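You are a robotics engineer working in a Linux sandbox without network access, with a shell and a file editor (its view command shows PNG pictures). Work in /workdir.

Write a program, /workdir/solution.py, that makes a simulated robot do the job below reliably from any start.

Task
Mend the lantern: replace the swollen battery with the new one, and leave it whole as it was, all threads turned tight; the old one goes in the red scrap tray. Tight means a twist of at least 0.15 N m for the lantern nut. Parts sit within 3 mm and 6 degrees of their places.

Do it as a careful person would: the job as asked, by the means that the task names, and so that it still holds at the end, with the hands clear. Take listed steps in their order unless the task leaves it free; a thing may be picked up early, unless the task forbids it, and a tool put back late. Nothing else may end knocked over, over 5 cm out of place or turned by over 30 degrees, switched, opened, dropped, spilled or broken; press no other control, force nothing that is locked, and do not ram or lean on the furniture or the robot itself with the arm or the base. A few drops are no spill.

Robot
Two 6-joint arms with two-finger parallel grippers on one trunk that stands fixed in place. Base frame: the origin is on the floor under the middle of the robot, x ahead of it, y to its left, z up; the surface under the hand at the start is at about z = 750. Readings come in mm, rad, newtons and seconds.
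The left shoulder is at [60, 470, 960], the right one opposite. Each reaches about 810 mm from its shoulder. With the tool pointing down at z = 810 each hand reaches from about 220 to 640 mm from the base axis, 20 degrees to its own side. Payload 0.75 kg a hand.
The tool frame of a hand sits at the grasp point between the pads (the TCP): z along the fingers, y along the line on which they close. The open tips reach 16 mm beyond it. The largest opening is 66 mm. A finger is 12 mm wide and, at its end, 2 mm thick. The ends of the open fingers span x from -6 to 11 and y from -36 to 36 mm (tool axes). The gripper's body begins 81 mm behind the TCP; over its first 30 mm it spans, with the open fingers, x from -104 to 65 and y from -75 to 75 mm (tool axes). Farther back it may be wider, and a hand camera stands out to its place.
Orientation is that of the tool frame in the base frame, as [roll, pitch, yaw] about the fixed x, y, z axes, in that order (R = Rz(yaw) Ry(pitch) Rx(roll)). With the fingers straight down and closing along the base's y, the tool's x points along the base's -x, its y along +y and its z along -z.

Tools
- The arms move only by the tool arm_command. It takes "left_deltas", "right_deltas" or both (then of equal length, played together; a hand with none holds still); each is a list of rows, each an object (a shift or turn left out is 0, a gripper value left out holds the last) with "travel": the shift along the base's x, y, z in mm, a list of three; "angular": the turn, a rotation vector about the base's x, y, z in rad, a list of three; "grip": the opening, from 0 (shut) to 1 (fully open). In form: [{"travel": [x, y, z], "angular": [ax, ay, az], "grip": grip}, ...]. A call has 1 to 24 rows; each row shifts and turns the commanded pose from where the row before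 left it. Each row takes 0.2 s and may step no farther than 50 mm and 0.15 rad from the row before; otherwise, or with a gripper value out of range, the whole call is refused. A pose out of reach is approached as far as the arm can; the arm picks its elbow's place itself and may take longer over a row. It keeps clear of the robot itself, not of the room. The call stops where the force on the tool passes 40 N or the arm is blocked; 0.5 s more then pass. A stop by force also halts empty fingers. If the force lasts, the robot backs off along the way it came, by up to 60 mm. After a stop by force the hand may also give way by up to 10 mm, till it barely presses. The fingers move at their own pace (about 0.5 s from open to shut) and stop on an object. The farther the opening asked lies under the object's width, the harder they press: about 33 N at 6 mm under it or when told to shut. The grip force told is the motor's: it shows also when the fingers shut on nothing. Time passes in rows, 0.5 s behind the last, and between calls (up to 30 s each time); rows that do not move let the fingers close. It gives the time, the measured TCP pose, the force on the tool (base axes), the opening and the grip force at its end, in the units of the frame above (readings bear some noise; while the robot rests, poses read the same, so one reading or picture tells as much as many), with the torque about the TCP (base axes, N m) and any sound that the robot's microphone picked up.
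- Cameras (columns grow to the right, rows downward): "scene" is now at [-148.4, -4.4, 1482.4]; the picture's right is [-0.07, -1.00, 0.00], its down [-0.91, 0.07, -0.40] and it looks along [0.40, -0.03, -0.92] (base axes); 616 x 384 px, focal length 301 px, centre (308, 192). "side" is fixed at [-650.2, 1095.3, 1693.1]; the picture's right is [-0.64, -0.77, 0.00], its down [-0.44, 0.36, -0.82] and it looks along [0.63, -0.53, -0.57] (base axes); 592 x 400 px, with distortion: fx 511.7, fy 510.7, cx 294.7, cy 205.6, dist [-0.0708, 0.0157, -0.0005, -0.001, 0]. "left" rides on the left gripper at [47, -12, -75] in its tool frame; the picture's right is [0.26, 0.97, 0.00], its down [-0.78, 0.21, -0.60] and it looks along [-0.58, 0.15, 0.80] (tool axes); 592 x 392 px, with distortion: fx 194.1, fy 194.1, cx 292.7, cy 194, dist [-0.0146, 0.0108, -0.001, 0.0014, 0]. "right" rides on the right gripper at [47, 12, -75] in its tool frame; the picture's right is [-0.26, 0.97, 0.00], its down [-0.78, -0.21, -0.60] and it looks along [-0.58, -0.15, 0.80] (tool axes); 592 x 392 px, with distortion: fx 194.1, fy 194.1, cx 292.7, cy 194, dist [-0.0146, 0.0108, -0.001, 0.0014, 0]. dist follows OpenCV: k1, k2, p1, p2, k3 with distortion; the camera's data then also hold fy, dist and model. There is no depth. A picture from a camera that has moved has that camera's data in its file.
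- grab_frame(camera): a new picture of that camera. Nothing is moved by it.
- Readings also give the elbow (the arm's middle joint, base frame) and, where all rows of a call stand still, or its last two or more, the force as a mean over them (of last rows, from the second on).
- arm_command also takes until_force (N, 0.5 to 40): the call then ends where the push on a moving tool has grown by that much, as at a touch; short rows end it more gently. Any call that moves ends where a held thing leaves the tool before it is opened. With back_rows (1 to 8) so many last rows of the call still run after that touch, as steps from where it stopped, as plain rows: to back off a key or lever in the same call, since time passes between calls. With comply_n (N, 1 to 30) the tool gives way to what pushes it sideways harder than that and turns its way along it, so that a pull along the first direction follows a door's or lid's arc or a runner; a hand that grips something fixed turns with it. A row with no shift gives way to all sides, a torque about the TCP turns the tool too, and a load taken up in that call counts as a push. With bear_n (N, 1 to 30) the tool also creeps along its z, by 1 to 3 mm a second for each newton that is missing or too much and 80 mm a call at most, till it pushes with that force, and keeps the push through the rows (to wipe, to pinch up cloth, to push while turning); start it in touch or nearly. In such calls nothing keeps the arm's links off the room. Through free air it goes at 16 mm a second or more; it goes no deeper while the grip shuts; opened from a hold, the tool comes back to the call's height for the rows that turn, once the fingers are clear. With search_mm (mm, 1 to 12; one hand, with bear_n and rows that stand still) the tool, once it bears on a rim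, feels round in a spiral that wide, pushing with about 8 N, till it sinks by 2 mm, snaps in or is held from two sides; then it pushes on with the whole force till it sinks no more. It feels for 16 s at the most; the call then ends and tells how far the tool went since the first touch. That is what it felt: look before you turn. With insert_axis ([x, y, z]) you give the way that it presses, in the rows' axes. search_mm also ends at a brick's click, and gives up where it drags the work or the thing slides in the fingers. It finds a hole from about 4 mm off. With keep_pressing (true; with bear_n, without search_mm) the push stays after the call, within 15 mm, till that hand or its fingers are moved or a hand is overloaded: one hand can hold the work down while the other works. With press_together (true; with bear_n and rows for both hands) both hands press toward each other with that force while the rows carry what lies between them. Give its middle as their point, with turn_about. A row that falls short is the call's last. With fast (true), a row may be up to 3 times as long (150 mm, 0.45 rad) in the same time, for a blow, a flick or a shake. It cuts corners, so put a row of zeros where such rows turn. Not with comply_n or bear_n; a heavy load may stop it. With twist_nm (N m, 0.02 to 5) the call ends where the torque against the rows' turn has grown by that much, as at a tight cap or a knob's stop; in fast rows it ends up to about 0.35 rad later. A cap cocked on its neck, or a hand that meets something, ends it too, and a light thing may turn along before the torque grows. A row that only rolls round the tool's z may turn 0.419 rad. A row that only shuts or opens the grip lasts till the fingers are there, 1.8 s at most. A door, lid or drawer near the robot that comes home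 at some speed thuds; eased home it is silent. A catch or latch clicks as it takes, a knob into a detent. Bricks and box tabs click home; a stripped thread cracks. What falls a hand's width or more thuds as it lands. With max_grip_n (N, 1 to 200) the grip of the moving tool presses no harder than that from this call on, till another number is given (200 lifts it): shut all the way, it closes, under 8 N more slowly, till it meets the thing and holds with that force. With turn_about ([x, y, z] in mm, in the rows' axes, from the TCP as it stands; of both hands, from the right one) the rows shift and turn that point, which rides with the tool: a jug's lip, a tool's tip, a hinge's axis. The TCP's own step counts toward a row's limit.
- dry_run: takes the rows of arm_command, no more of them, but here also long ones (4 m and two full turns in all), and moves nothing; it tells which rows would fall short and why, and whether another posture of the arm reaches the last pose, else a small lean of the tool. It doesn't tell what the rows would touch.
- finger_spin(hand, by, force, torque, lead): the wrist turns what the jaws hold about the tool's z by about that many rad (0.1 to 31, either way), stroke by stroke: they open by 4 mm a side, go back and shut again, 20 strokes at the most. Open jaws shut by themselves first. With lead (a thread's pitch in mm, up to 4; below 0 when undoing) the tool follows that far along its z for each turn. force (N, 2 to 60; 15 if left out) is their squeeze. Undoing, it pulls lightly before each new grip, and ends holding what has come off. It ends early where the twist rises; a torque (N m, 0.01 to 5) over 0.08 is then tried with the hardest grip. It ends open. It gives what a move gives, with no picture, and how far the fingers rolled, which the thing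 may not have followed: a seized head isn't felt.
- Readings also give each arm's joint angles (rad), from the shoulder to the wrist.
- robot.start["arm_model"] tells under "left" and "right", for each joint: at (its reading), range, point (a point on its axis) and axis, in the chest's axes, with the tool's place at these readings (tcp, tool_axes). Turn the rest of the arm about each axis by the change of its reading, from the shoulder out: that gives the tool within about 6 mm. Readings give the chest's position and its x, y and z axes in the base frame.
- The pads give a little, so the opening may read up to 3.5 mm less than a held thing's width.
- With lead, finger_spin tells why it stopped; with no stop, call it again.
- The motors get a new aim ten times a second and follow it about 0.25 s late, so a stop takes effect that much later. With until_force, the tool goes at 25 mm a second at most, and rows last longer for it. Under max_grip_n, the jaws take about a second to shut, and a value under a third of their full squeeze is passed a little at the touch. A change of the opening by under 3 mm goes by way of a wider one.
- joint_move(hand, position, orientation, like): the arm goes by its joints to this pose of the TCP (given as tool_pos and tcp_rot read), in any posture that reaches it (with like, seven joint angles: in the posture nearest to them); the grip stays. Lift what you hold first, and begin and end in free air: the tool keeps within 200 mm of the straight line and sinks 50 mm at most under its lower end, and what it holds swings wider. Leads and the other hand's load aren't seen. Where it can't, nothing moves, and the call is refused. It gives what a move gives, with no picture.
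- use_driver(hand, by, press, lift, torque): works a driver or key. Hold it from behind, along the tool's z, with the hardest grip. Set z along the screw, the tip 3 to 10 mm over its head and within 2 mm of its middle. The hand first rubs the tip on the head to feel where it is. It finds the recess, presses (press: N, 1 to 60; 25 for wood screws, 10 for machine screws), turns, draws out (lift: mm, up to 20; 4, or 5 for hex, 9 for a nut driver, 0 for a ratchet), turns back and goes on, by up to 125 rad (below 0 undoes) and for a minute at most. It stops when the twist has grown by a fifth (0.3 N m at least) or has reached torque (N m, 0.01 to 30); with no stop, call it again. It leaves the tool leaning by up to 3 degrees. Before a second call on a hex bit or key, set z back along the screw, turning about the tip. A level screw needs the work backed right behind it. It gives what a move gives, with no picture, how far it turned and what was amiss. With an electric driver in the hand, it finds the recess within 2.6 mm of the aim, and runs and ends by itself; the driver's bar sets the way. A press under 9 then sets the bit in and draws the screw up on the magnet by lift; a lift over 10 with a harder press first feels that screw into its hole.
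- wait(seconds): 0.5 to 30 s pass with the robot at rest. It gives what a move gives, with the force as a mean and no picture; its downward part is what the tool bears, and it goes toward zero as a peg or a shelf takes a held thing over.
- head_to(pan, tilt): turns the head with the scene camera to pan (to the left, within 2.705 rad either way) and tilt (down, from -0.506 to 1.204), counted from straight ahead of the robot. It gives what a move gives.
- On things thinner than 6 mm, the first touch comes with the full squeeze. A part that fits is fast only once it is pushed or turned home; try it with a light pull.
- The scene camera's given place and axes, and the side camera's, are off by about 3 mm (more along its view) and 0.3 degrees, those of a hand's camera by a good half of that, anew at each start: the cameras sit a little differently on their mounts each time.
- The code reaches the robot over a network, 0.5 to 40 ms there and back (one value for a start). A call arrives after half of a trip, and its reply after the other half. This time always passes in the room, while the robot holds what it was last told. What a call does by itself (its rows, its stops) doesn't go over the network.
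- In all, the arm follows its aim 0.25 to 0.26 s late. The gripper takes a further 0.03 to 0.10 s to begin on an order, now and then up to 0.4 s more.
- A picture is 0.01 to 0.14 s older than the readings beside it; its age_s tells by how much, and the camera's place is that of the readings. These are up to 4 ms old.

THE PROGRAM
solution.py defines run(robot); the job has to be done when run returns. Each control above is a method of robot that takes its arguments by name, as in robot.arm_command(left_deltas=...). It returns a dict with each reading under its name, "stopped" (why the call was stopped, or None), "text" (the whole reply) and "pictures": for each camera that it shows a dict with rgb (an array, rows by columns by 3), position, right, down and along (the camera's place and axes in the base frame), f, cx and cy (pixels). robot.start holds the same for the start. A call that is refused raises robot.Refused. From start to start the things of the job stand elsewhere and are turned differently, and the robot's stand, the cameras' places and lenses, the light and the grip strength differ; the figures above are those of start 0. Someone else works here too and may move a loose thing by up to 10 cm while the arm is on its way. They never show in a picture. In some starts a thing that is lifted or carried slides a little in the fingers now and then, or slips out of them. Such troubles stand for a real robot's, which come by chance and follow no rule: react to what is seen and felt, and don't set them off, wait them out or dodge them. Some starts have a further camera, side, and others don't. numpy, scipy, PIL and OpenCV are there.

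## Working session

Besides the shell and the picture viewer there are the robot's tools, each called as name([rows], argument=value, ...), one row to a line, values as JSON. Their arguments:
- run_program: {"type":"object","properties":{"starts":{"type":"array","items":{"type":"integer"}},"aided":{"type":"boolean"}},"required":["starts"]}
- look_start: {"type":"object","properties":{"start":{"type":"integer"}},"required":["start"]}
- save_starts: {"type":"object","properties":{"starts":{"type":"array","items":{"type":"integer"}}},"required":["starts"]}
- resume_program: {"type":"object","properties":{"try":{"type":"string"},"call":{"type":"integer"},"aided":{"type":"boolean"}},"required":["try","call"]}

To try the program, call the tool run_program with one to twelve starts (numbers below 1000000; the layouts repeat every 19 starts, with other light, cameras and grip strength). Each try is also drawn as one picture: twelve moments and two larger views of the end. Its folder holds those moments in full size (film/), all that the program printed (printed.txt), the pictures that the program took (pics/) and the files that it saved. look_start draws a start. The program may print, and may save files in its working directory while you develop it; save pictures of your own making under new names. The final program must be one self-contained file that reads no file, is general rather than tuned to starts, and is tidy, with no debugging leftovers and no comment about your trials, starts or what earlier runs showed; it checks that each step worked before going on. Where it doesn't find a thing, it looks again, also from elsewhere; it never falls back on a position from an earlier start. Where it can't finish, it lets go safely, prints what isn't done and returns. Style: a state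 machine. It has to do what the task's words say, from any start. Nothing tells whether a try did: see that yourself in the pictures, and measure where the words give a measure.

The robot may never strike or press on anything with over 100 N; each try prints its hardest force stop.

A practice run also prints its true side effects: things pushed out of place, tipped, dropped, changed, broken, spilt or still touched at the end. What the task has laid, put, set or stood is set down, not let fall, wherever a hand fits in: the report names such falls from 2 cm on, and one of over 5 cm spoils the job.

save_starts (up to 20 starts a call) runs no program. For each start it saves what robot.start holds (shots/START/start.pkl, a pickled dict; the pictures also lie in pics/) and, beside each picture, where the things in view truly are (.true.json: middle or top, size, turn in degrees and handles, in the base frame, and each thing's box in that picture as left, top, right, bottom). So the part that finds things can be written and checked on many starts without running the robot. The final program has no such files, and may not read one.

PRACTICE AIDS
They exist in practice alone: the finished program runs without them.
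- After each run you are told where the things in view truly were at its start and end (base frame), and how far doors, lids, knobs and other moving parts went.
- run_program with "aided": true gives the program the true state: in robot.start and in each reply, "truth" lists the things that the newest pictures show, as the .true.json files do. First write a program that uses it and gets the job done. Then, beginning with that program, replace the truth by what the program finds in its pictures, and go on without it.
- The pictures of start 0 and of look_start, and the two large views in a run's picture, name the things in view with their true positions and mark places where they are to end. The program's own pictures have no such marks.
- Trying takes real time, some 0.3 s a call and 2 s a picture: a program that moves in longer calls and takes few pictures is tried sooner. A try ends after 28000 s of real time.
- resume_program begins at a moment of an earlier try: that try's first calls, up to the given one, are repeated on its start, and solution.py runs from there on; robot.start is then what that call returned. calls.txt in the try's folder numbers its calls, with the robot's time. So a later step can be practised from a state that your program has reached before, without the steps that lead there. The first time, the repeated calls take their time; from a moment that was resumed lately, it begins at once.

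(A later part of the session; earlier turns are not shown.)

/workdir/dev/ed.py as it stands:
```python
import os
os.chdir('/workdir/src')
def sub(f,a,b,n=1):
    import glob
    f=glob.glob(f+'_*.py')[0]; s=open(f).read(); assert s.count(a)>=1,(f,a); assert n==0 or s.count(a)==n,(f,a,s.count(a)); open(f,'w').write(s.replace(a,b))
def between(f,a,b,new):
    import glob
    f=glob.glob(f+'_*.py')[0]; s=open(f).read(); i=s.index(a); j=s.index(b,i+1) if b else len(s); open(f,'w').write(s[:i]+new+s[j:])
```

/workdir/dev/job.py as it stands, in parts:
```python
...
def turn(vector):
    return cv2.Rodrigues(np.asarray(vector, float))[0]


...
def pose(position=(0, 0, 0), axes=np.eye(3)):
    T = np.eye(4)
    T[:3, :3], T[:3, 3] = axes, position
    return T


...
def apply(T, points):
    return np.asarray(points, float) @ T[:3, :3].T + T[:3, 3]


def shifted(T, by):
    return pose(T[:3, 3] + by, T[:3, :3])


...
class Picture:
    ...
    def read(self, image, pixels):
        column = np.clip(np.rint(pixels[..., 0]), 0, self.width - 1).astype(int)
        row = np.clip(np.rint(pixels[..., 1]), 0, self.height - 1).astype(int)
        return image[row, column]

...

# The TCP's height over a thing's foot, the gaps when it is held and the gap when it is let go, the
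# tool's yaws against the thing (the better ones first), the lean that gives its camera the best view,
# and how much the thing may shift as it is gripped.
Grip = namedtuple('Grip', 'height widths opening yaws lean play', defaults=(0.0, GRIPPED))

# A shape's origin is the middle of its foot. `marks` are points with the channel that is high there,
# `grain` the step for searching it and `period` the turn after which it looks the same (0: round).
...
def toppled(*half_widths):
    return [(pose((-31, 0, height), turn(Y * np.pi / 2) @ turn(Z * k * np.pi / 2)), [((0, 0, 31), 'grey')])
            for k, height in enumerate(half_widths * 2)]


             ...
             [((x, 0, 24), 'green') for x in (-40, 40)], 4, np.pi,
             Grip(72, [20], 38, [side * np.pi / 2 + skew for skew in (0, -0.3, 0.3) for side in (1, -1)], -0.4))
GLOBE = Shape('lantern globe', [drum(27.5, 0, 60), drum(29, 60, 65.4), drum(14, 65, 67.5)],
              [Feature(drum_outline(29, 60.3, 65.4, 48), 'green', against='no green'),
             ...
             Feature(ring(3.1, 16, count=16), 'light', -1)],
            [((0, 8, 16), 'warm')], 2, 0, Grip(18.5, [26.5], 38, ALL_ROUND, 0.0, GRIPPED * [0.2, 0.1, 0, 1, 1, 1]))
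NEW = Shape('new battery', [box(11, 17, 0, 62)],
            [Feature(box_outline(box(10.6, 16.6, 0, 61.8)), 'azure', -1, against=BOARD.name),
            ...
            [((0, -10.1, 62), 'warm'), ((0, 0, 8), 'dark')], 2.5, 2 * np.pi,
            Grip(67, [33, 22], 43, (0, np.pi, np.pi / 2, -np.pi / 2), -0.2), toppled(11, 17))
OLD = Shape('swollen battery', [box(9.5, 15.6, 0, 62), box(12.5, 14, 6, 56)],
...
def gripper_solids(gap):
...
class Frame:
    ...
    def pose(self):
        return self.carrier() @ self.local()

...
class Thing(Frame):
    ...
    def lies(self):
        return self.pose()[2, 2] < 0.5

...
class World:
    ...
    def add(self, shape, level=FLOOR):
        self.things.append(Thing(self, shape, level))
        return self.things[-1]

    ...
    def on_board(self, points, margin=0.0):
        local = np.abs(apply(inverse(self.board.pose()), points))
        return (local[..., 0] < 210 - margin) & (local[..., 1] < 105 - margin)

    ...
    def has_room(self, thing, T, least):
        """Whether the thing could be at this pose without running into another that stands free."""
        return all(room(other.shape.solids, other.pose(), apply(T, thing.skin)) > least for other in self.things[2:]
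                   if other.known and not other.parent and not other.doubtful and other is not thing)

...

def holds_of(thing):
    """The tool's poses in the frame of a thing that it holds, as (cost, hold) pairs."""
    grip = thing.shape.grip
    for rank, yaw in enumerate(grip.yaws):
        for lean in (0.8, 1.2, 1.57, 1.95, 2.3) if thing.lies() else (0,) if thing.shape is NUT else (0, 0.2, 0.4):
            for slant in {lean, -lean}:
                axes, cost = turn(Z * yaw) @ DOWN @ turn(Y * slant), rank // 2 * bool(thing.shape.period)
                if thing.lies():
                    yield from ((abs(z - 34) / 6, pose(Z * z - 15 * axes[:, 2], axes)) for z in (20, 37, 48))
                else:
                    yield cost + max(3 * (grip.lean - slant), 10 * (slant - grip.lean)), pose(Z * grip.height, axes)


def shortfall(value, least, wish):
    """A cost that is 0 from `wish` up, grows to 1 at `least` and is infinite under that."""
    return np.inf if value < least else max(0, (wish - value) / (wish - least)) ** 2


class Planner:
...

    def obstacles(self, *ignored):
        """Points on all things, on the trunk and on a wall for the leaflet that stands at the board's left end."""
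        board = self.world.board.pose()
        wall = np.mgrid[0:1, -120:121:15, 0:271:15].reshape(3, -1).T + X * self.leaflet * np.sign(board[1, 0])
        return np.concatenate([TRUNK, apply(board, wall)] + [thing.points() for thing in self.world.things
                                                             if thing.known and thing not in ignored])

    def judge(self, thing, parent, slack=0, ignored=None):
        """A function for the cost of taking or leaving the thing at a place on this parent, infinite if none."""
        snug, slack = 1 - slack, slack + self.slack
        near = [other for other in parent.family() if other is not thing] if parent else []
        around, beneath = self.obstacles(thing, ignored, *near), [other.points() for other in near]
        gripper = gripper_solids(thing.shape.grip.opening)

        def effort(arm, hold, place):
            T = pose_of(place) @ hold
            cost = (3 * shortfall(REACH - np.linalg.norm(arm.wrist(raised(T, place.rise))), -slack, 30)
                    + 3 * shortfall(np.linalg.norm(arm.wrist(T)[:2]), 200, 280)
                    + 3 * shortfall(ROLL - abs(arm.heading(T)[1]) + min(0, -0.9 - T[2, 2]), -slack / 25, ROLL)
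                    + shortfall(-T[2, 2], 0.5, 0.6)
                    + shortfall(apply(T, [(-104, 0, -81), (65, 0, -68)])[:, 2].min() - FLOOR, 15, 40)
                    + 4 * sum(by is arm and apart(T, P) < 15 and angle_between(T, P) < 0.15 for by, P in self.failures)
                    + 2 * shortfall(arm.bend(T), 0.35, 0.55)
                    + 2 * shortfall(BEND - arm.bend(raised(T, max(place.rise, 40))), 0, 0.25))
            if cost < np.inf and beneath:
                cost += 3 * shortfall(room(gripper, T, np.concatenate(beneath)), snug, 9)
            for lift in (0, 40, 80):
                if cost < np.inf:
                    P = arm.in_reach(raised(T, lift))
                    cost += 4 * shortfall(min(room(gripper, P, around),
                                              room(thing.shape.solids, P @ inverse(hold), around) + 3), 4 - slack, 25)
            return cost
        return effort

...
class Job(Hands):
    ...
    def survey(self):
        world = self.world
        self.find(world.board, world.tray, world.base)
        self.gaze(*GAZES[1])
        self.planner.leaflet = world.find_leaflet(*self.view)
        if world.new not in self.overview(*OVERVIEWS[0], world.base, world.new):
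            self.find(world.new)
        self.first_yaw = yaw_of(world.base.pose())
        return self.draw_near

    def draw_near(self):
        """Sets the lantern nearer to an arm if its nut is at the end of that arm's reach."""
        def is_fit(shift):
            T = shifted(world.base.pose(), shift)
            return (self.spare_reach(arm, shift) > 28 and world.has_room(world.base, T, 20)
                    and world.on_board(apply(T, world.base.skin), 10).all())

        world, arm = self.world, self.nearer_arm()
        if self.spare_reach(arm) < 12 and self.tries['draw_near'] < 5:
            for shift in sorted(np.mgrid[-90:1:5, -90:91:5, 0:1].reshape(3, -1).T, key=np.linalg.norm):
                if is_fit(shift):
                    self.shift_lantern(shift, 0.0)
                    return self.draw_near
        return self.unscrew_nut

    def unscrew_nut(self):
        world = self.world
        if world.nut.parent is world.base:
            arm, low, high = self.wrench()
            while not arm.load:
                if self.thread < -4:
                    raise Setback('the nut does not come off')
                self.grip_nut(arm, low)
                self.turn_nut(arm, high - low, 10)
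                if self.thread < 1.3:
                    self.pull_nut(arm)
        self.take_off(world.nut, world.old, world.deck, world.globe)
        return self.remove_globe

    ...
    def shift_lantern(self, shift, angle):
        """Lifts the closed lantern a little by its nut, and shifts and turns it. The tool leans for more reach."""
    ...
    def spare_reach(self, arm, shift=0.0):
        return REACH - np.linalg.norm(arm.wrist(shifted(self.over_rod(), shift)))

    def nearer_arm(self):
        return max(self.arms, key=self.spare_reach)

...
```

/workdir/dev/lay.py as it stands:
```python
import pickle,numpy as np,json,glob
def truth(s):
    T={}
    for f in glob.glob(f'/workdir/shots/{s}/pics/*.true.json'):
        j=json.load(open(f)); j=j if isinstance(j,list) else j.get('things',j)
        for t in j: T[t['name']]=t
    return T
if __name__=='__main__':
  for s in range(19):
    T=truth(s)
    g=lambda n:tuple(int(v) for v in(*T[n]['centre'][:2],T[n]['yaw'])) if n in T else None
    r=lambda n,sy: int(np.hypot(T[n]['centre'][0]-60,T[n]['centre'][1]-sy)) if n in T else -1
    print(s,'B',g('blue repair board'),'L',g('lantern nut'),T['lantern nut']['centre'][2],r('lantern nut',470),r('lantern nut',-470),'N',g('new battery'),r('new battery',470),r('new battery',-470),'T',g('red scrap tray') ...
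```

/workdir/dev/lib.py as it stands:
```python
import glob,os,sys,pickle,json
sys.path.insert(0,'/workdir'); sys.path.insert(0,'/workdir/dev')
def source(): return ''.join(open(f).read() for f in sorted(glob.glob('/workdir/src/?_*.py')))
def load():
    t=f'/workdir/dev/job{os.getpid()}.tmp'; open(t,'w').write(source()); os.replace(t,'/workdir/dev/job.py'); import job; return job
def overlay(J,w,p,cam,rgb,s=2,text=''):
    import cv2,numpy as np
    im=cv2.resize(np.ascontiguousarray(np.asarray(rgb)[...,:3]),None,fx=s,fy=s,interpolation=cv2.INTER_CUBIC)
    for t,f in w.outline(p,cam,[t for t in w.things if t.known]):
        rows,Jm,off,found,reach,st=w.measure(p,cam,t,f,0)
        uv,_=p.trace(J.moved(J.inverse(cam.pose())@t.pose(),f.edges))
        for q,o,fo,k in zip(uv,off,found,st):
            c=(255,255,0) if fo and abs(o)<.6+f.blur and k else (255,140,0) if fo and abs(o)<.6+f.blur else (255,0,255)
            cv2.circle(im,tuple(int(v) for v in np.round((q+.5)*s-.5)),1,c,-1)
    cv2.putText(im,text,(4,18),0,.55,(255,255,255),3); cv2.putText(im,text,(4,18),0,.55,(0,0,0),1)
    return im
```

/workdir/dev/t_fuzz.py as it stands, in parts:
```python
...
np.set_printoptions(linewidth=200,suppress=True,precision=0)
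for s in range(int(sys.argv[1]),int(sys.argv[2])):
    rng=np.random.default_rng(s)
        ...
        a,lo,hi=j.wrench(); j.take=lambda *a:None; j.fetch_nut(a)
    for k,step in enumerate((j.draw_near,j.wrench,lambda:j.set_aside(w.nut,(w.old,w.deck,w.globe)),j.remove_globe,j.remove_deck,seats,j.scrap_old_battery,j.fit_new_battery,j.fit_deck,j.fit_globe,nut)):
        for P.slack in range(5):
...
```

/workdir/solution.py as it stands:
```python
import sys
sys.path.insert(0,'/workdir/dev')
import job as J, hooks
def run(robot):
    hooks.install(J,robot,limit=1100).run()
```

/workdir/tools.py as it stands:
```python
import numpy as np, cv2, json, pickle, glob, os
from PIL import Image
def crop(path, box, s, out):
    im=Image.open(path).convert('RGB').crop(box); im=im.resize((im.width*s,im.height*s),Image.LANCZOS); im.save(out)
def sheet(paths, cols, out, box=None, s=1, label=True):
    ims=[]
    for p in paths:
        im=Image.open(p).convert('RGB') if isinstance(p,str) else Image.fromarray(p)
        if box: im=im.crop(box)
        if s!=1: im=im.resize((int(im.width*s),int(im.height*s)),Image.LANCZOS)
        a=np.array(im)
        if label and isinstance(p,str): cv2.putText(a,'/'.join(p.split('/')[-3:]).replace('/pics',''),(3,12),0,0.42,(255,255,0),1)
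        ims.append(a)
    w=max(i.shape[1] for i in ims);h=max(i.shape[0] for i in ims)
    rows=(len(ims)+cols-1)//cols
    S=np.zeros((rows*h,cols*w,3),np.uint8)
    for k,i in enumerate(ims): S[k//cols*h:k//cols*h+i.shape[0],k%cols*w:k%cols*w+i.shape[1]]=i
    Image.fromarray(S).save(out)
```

```bash
cd /workdir/dev; export OMP_NUM_THREADS=1; python - <<'E'
from ed import *
between('c',"# The TCP's height over a thing's foot","# A shape's origin",'''# The TCP's height over a thing's foot, the gaps when it is held and the gap when it is let go, the
# tool's yaws against the thing (the better ones first), its leans either way, the lean that gives its
# camera the best view, and how much the thing may shift as it is gripped.
Grip = namedtuple('Grip', 'height widths opening yaws leans best_lean play', defaults=((0, 0.2, 0.4), 0.0, GRIPPED))

''')
sub('c',"Grip(72, [20], 38, [side * np.pi / 2 + skew for skew in (0, -0.3, 0.3) for side in (1, -1)], -0.4))","Grip(72, [20], 38, [side * np.pi / 2 + skew for skew in (0, -0.3, 0.3) for side in (1, -1)],\n                  best_lean=-0.4))")
sub('c',"""            [((0, 8, 16), 'warm')], 2, 0, Grip(18.5, [26.5], 38, ALL_ROUND, 0.0, GRIPPED * [0.2, 0.1, 0, 1, 1, 1]))""",
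"""            [((0, 8, 16), 'warm')], 2, 0,
            Grip(18.5, [26.5], 38, ALL_ROUND, [0], play=GRIPPED * [0.2, 0.1, 0, 1, 1, 1]))""")
sub('c',"(0, np.pi, np.pi / 2, -np.pi / 2), -0.2), toppled(11, 17))","(0, np.pi, np.pi / 2, -np.pi / 2), (0, 0.2, 0.4, 0.6), -0.2), toppled(11, 17))")
between('f',"def holds_of","def shortfall",'''def holds_of(thing):
    """The tool's poses in the frame of a thing that it holds, as (cost, hold) pairs."""
    grip = thing.shape.grip
    for rank, yaw in enumerate(grip.yaws):
        for lean in (0.8, 1.2, 1.57, 1.95, 2.3) if thing.lies() else grip.leans:
            for slant in {lean, -lean}:
                axes, off = turn(Z * yaw) @ DOWN @ turn(Y * slant), slant - grip.best_lean
                if thing.lies():
                    yield from ((abs(z - 34) / 6, pose(Z * z - 15 * axes[:, 2], axes)) for z in (20, 37, 48))
                else:
                    cost = rank // 2 * bool(thing.shape.period) + max(-3 * off, 10 * off) + 6 * (lean > 0.5)
                    yield cost, pose(Z * grip.height, axes)


''')
between('f',"    def obstacles","    def judge",'''    def wall(self):
        """Points on a wall that stands in for the leaflet at the board's left end."""
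        board = self.world.board.pose()
        points = np.mgrid[0:1, -120:121:15, 0:271:15].reshape(3, -1).T + X * self.leaflet * np.sign(board[1, 0])
        return apply(board, points)

    def obstacles(self, *ignored):
        return np.concatenate([TRUNK, self.wall()] + [thing.points() for thing in self.world.things
                                                      if thing.known and thing not in ignored])

''')
between('h',"    def draw_near","    def unscrew_nut",'''    def gain_room(self):
        """Shifts the lantern if it stands at the end of the arms' reach or close to the leaflet."""
        def margin(shift):
            to_leaflet = np.linalg.norm(wall - shifted(world.base.pose(), shift)[:3, 3], axis=1).min()
            return min(self.spare_reach(arm, shift) - 12, to_leaflet - 112)

        world, arm, wall = self.world, self.nearer_arm(), self.planner.wall()
        if margin(0.0) < 0 and self.tries['gain_room'] < 5:
            for shift in sorted(np.mgrid[-90:91:5, -90:91:5, 0:1].reshape(3, -1).T, key=np.linalg.norm):
                T = shifted(world.base.pose(), shift)
                if (margin(shift) > 16 and world.has_room(world.base, T, 20)
                        and world.on_board(apply(T, world.base.skin), 10).all()):
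                    self.shift_lantern(shift, 0.0)
                    return self.gain_room
        return self.unscrew_nut

''')
sub('h',"return self.draw_near","return self.gain_room")
E
sed -i 's/j.draw_near/j.gain_room/; s/for s in range(int(sys.argv\[1\]),int(sys.argv\[2\])):/for s in eval(sys.argv[1]):/' t_fuzz.py; grep -n "\.lean\b" ../src/*; python t_fuzz.py "[112,114,159,174]" > /tmp/f1.txt 2>&1 & python t_fuzz.py "[189,196,120,124]" > /tmp/f2.txt 2>&1; wait; cat /tmp/f1.txt /tmp/f2.txt; (python t_plan.py 0 1 2 3 4 5 6 7 8 9 > /tmp/p1.txt 2>&1 & python t_plan.py 10 11 12 13 14 15 16 17 18 > /tmp/p2.txt 2>&1; wait); cat /tmp/p1.txt /tmp/p2.txt | sed -E 's/ [0-9]+s$//' > /tmp/pn.txt; sed -E 's/ [0-9]+s$//' /tmp/p.txt | diff - /tmp/pn.txt
```

```text
112 base[441. 303.] new[529.  98.] shift[  0 -30] nut:l0.0 glo:l0.0 dec:l-0.2 swo:l0.0 swo:r-0.2> new:l-0.2 new:l0.0> dec:l-0.2> glo:l0.0> 20s
114 base[395. 195.] new[418. -11.] shift[  0 -40] nut:l0.0 glo:l0.0 dec:l-0.4 swo:l0.0 swo:r-0.2> new:r-0.2 new:l0.0> dec:l-0.4> glo:l0.0> 17s
159 base[410. 263.] new[517.  50.] shift[  5 -35] nut:l0.0 glo:l0.0 dec:l-0.2 swo:l0.0 swo:r-0.2> new:l-0.2 new:l0.0> dec:l-0.2> glo:l0.0> 17s
174 base[420. 307.] new[548. 233.] shift[ 20 -30] nut:l0.0 glo:l0.0 dec:l-0.4 swo:l0.0 swo:r-0.2> new:l0.0> dec:l-0.4> glo:l0.0> 21s
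189 base[467. 199.] new[ 400. -102.] shift[  0 -30] nut:l0.0 glo:l-0.2 dec:l-0.4 swo:l0.0 swo:r-0.2> new:r-0.2 new:l0.0> dec:l-0.4> glo:l-0.2> 18s
196 base[427.  35.] new[544.   6.] shift[ 0 35] nut:l0.0 glo:l-0.2 dec:l-0.4 swo:l-0.2 swo:r-0.2> new:r-0.6 new:l-0.2> dec:l-0.4> glo:l-0.2> 11s
120 slack1@7 base[423.  20.] new[546.  47.] shift[-5 40] nut:l0.0 glo:l-0.2 dec:l-0.4 swo:l-0.2 swo:r-0.2> new:l-0.4 new:l0.0> dec:l-0.4> glo:l-0.2> 18s
124 base[512. 111.] new[536. -79.] shift[-30  15] nut:l0.0 glo:l-0.4 dec:l-0.4 swo:l-0.2 swo:r-0.2> new:r-0.4 new:l-0.2> dec:l-0.4> glo:l-0.4> 29s
19c19
< 18 wall 231 sweep 5.3 nut:l0.0[395. 230.] glo:l0.0[379.  50.] dec:l-0.4[294. 298.] swo:l-0.2[270. -13.] swo:r-0.2> new:l-0.2> dec:l-0.4> glo:l0.0>
---
> 18 wall 231 sweep 5.3 nut:l0.0[395. 230.] glo:l0.0[379.  50.] dec:l-0.4[294. 298.] swo:l0.6> new:l-0.2> dec:l-0.4> glo:l0.0>
```

```bash
cd /workdir/dev; export OMP_NUM_THREADS=1; python - <<'E'
from ed import *
sub('f',"""        gripper = gripper_solids(thing.shape.grip.opening)

        def effort""","""        gripper, most_lean = gripper_solids(thing.shape.grip.opening), 0.5 if parent is self.world.base else 1.05

        def effort""")
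sub('f',"+ shortfall(-T[2, 2], 0.5, 0.6)\n","+ shortfall(most_lean - np.arccos(min(1, -T[2, 2])), 0, 0.06)\n")
E
python t_plan.py 18 0 | sed -E 's/ [0-9]+s$//'; grep -E "^(0|18) " /tmp/p.txt; python t_fuzz.py "[196]"; cat final.py; python final.py; wc /workdir/solution.py; python -m pyflakes /workdir/solution.py 2>&1 | head
```

```text
18 wall 231 sweep 5.3 nut:l0.0[395. 230.] glo:l0.0[379.  50.] dec:l-0.4[294. 298.] swo:l-0.2[270. -13.] swo:r-0.2> new:l-0.2> dec:l-0.4> glo:l0.0>
0 wall 273 sweep 5.3 nut:l0.0[393. 198.] glo:l0.0[373.  98.] dec:l-0.4[372. 298.] swo:l0.4> new:l-0.2> dec:l-0.4> glo:l0.0>
0 wall 273 sweep 5.3 nut:l0.0[393. 198.] glo:l0.0[373.  98.] dec:l-0.4[372. 298.] swo:l0.4> new:l-0.2> dec:l-0.4> glo:l0.0> 7s
18 wall 231 sweep 5.3 nut:l0.0[395. 230.] glo:l0.0[379.  50.] dec:l-0.4[294. 298.] swo:l-0.2[270. -13.] swo:r-0.2> new:l-0.2> dec:l-0.4> glo:l0.0> 11s
196 base[427.  35.] new[544.   6.] shift[ 0 35] nut:l0.0 glo:l-0.2 dec:l-0.4 swo:l-0.2 swo:r-0.2> new:r-0.6 new:l-0.2> dec:l-0.4> glo:l-0.2> 10s
from lib import *
load(); s=source(); open('/workdir/solution.py','w').write(s)
print(len(s.splitlines()),'lines; too long:',[k+1 for k,l in enumerate(s.splitlines()) if len(l)>120])
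1918 lines; too long: []
 1918 11415 96273 /workdir/solution.py
python3.13: No module named pyflakes
```

```bash
cd /workdir; cp -r src src_v9; python - <<'E'
import ast,re,collections
s=open('solution.py').read(); t=ast.parse(s)
words=collections.Counter(re.findall(r'[A-Za-z_]\w*',re.sub(r'#.*','',s)))
names=set()
for n in ast.walk(t):
    if isinstance(n,(ast.FunctionDef,ast.ClassDef)): names.add(n.name)
    elif isinstance(n,ast.Name) and isinstance(n.ctx,ast.Store): names.add(n.id)
    elif isinstance(n,ast.Attribute) and isinstance(n.ctx,ast.Store): names.add(n.attr)
    elif isinstance(n,ast.alias): names.add(n.asname or n.name)
print('used once:',[n for n in names if words[n]<2])
for f in ast.walk(t):
    if isinstance(f,ast.FunctionDef):
        st={n.id for n in ast.walk(f) if isinstance(n,ast.Name) and isinstance(n.ctx,ast.Store)}|{a.arg for a in f.args.args}
        ld={n.id for n in ast.walk(f) if isinstance(n,ast.Name) and isinstance(n.ctx,ast.Load)}
        if st-ld-{'_','self'}: print(f.name,st-ld-{'_','self'})
print(re.findall(r'open\(|truth|pickle|start \d',s))
E
```

```text
used once: []
attempt {'outcome'}
[]
```

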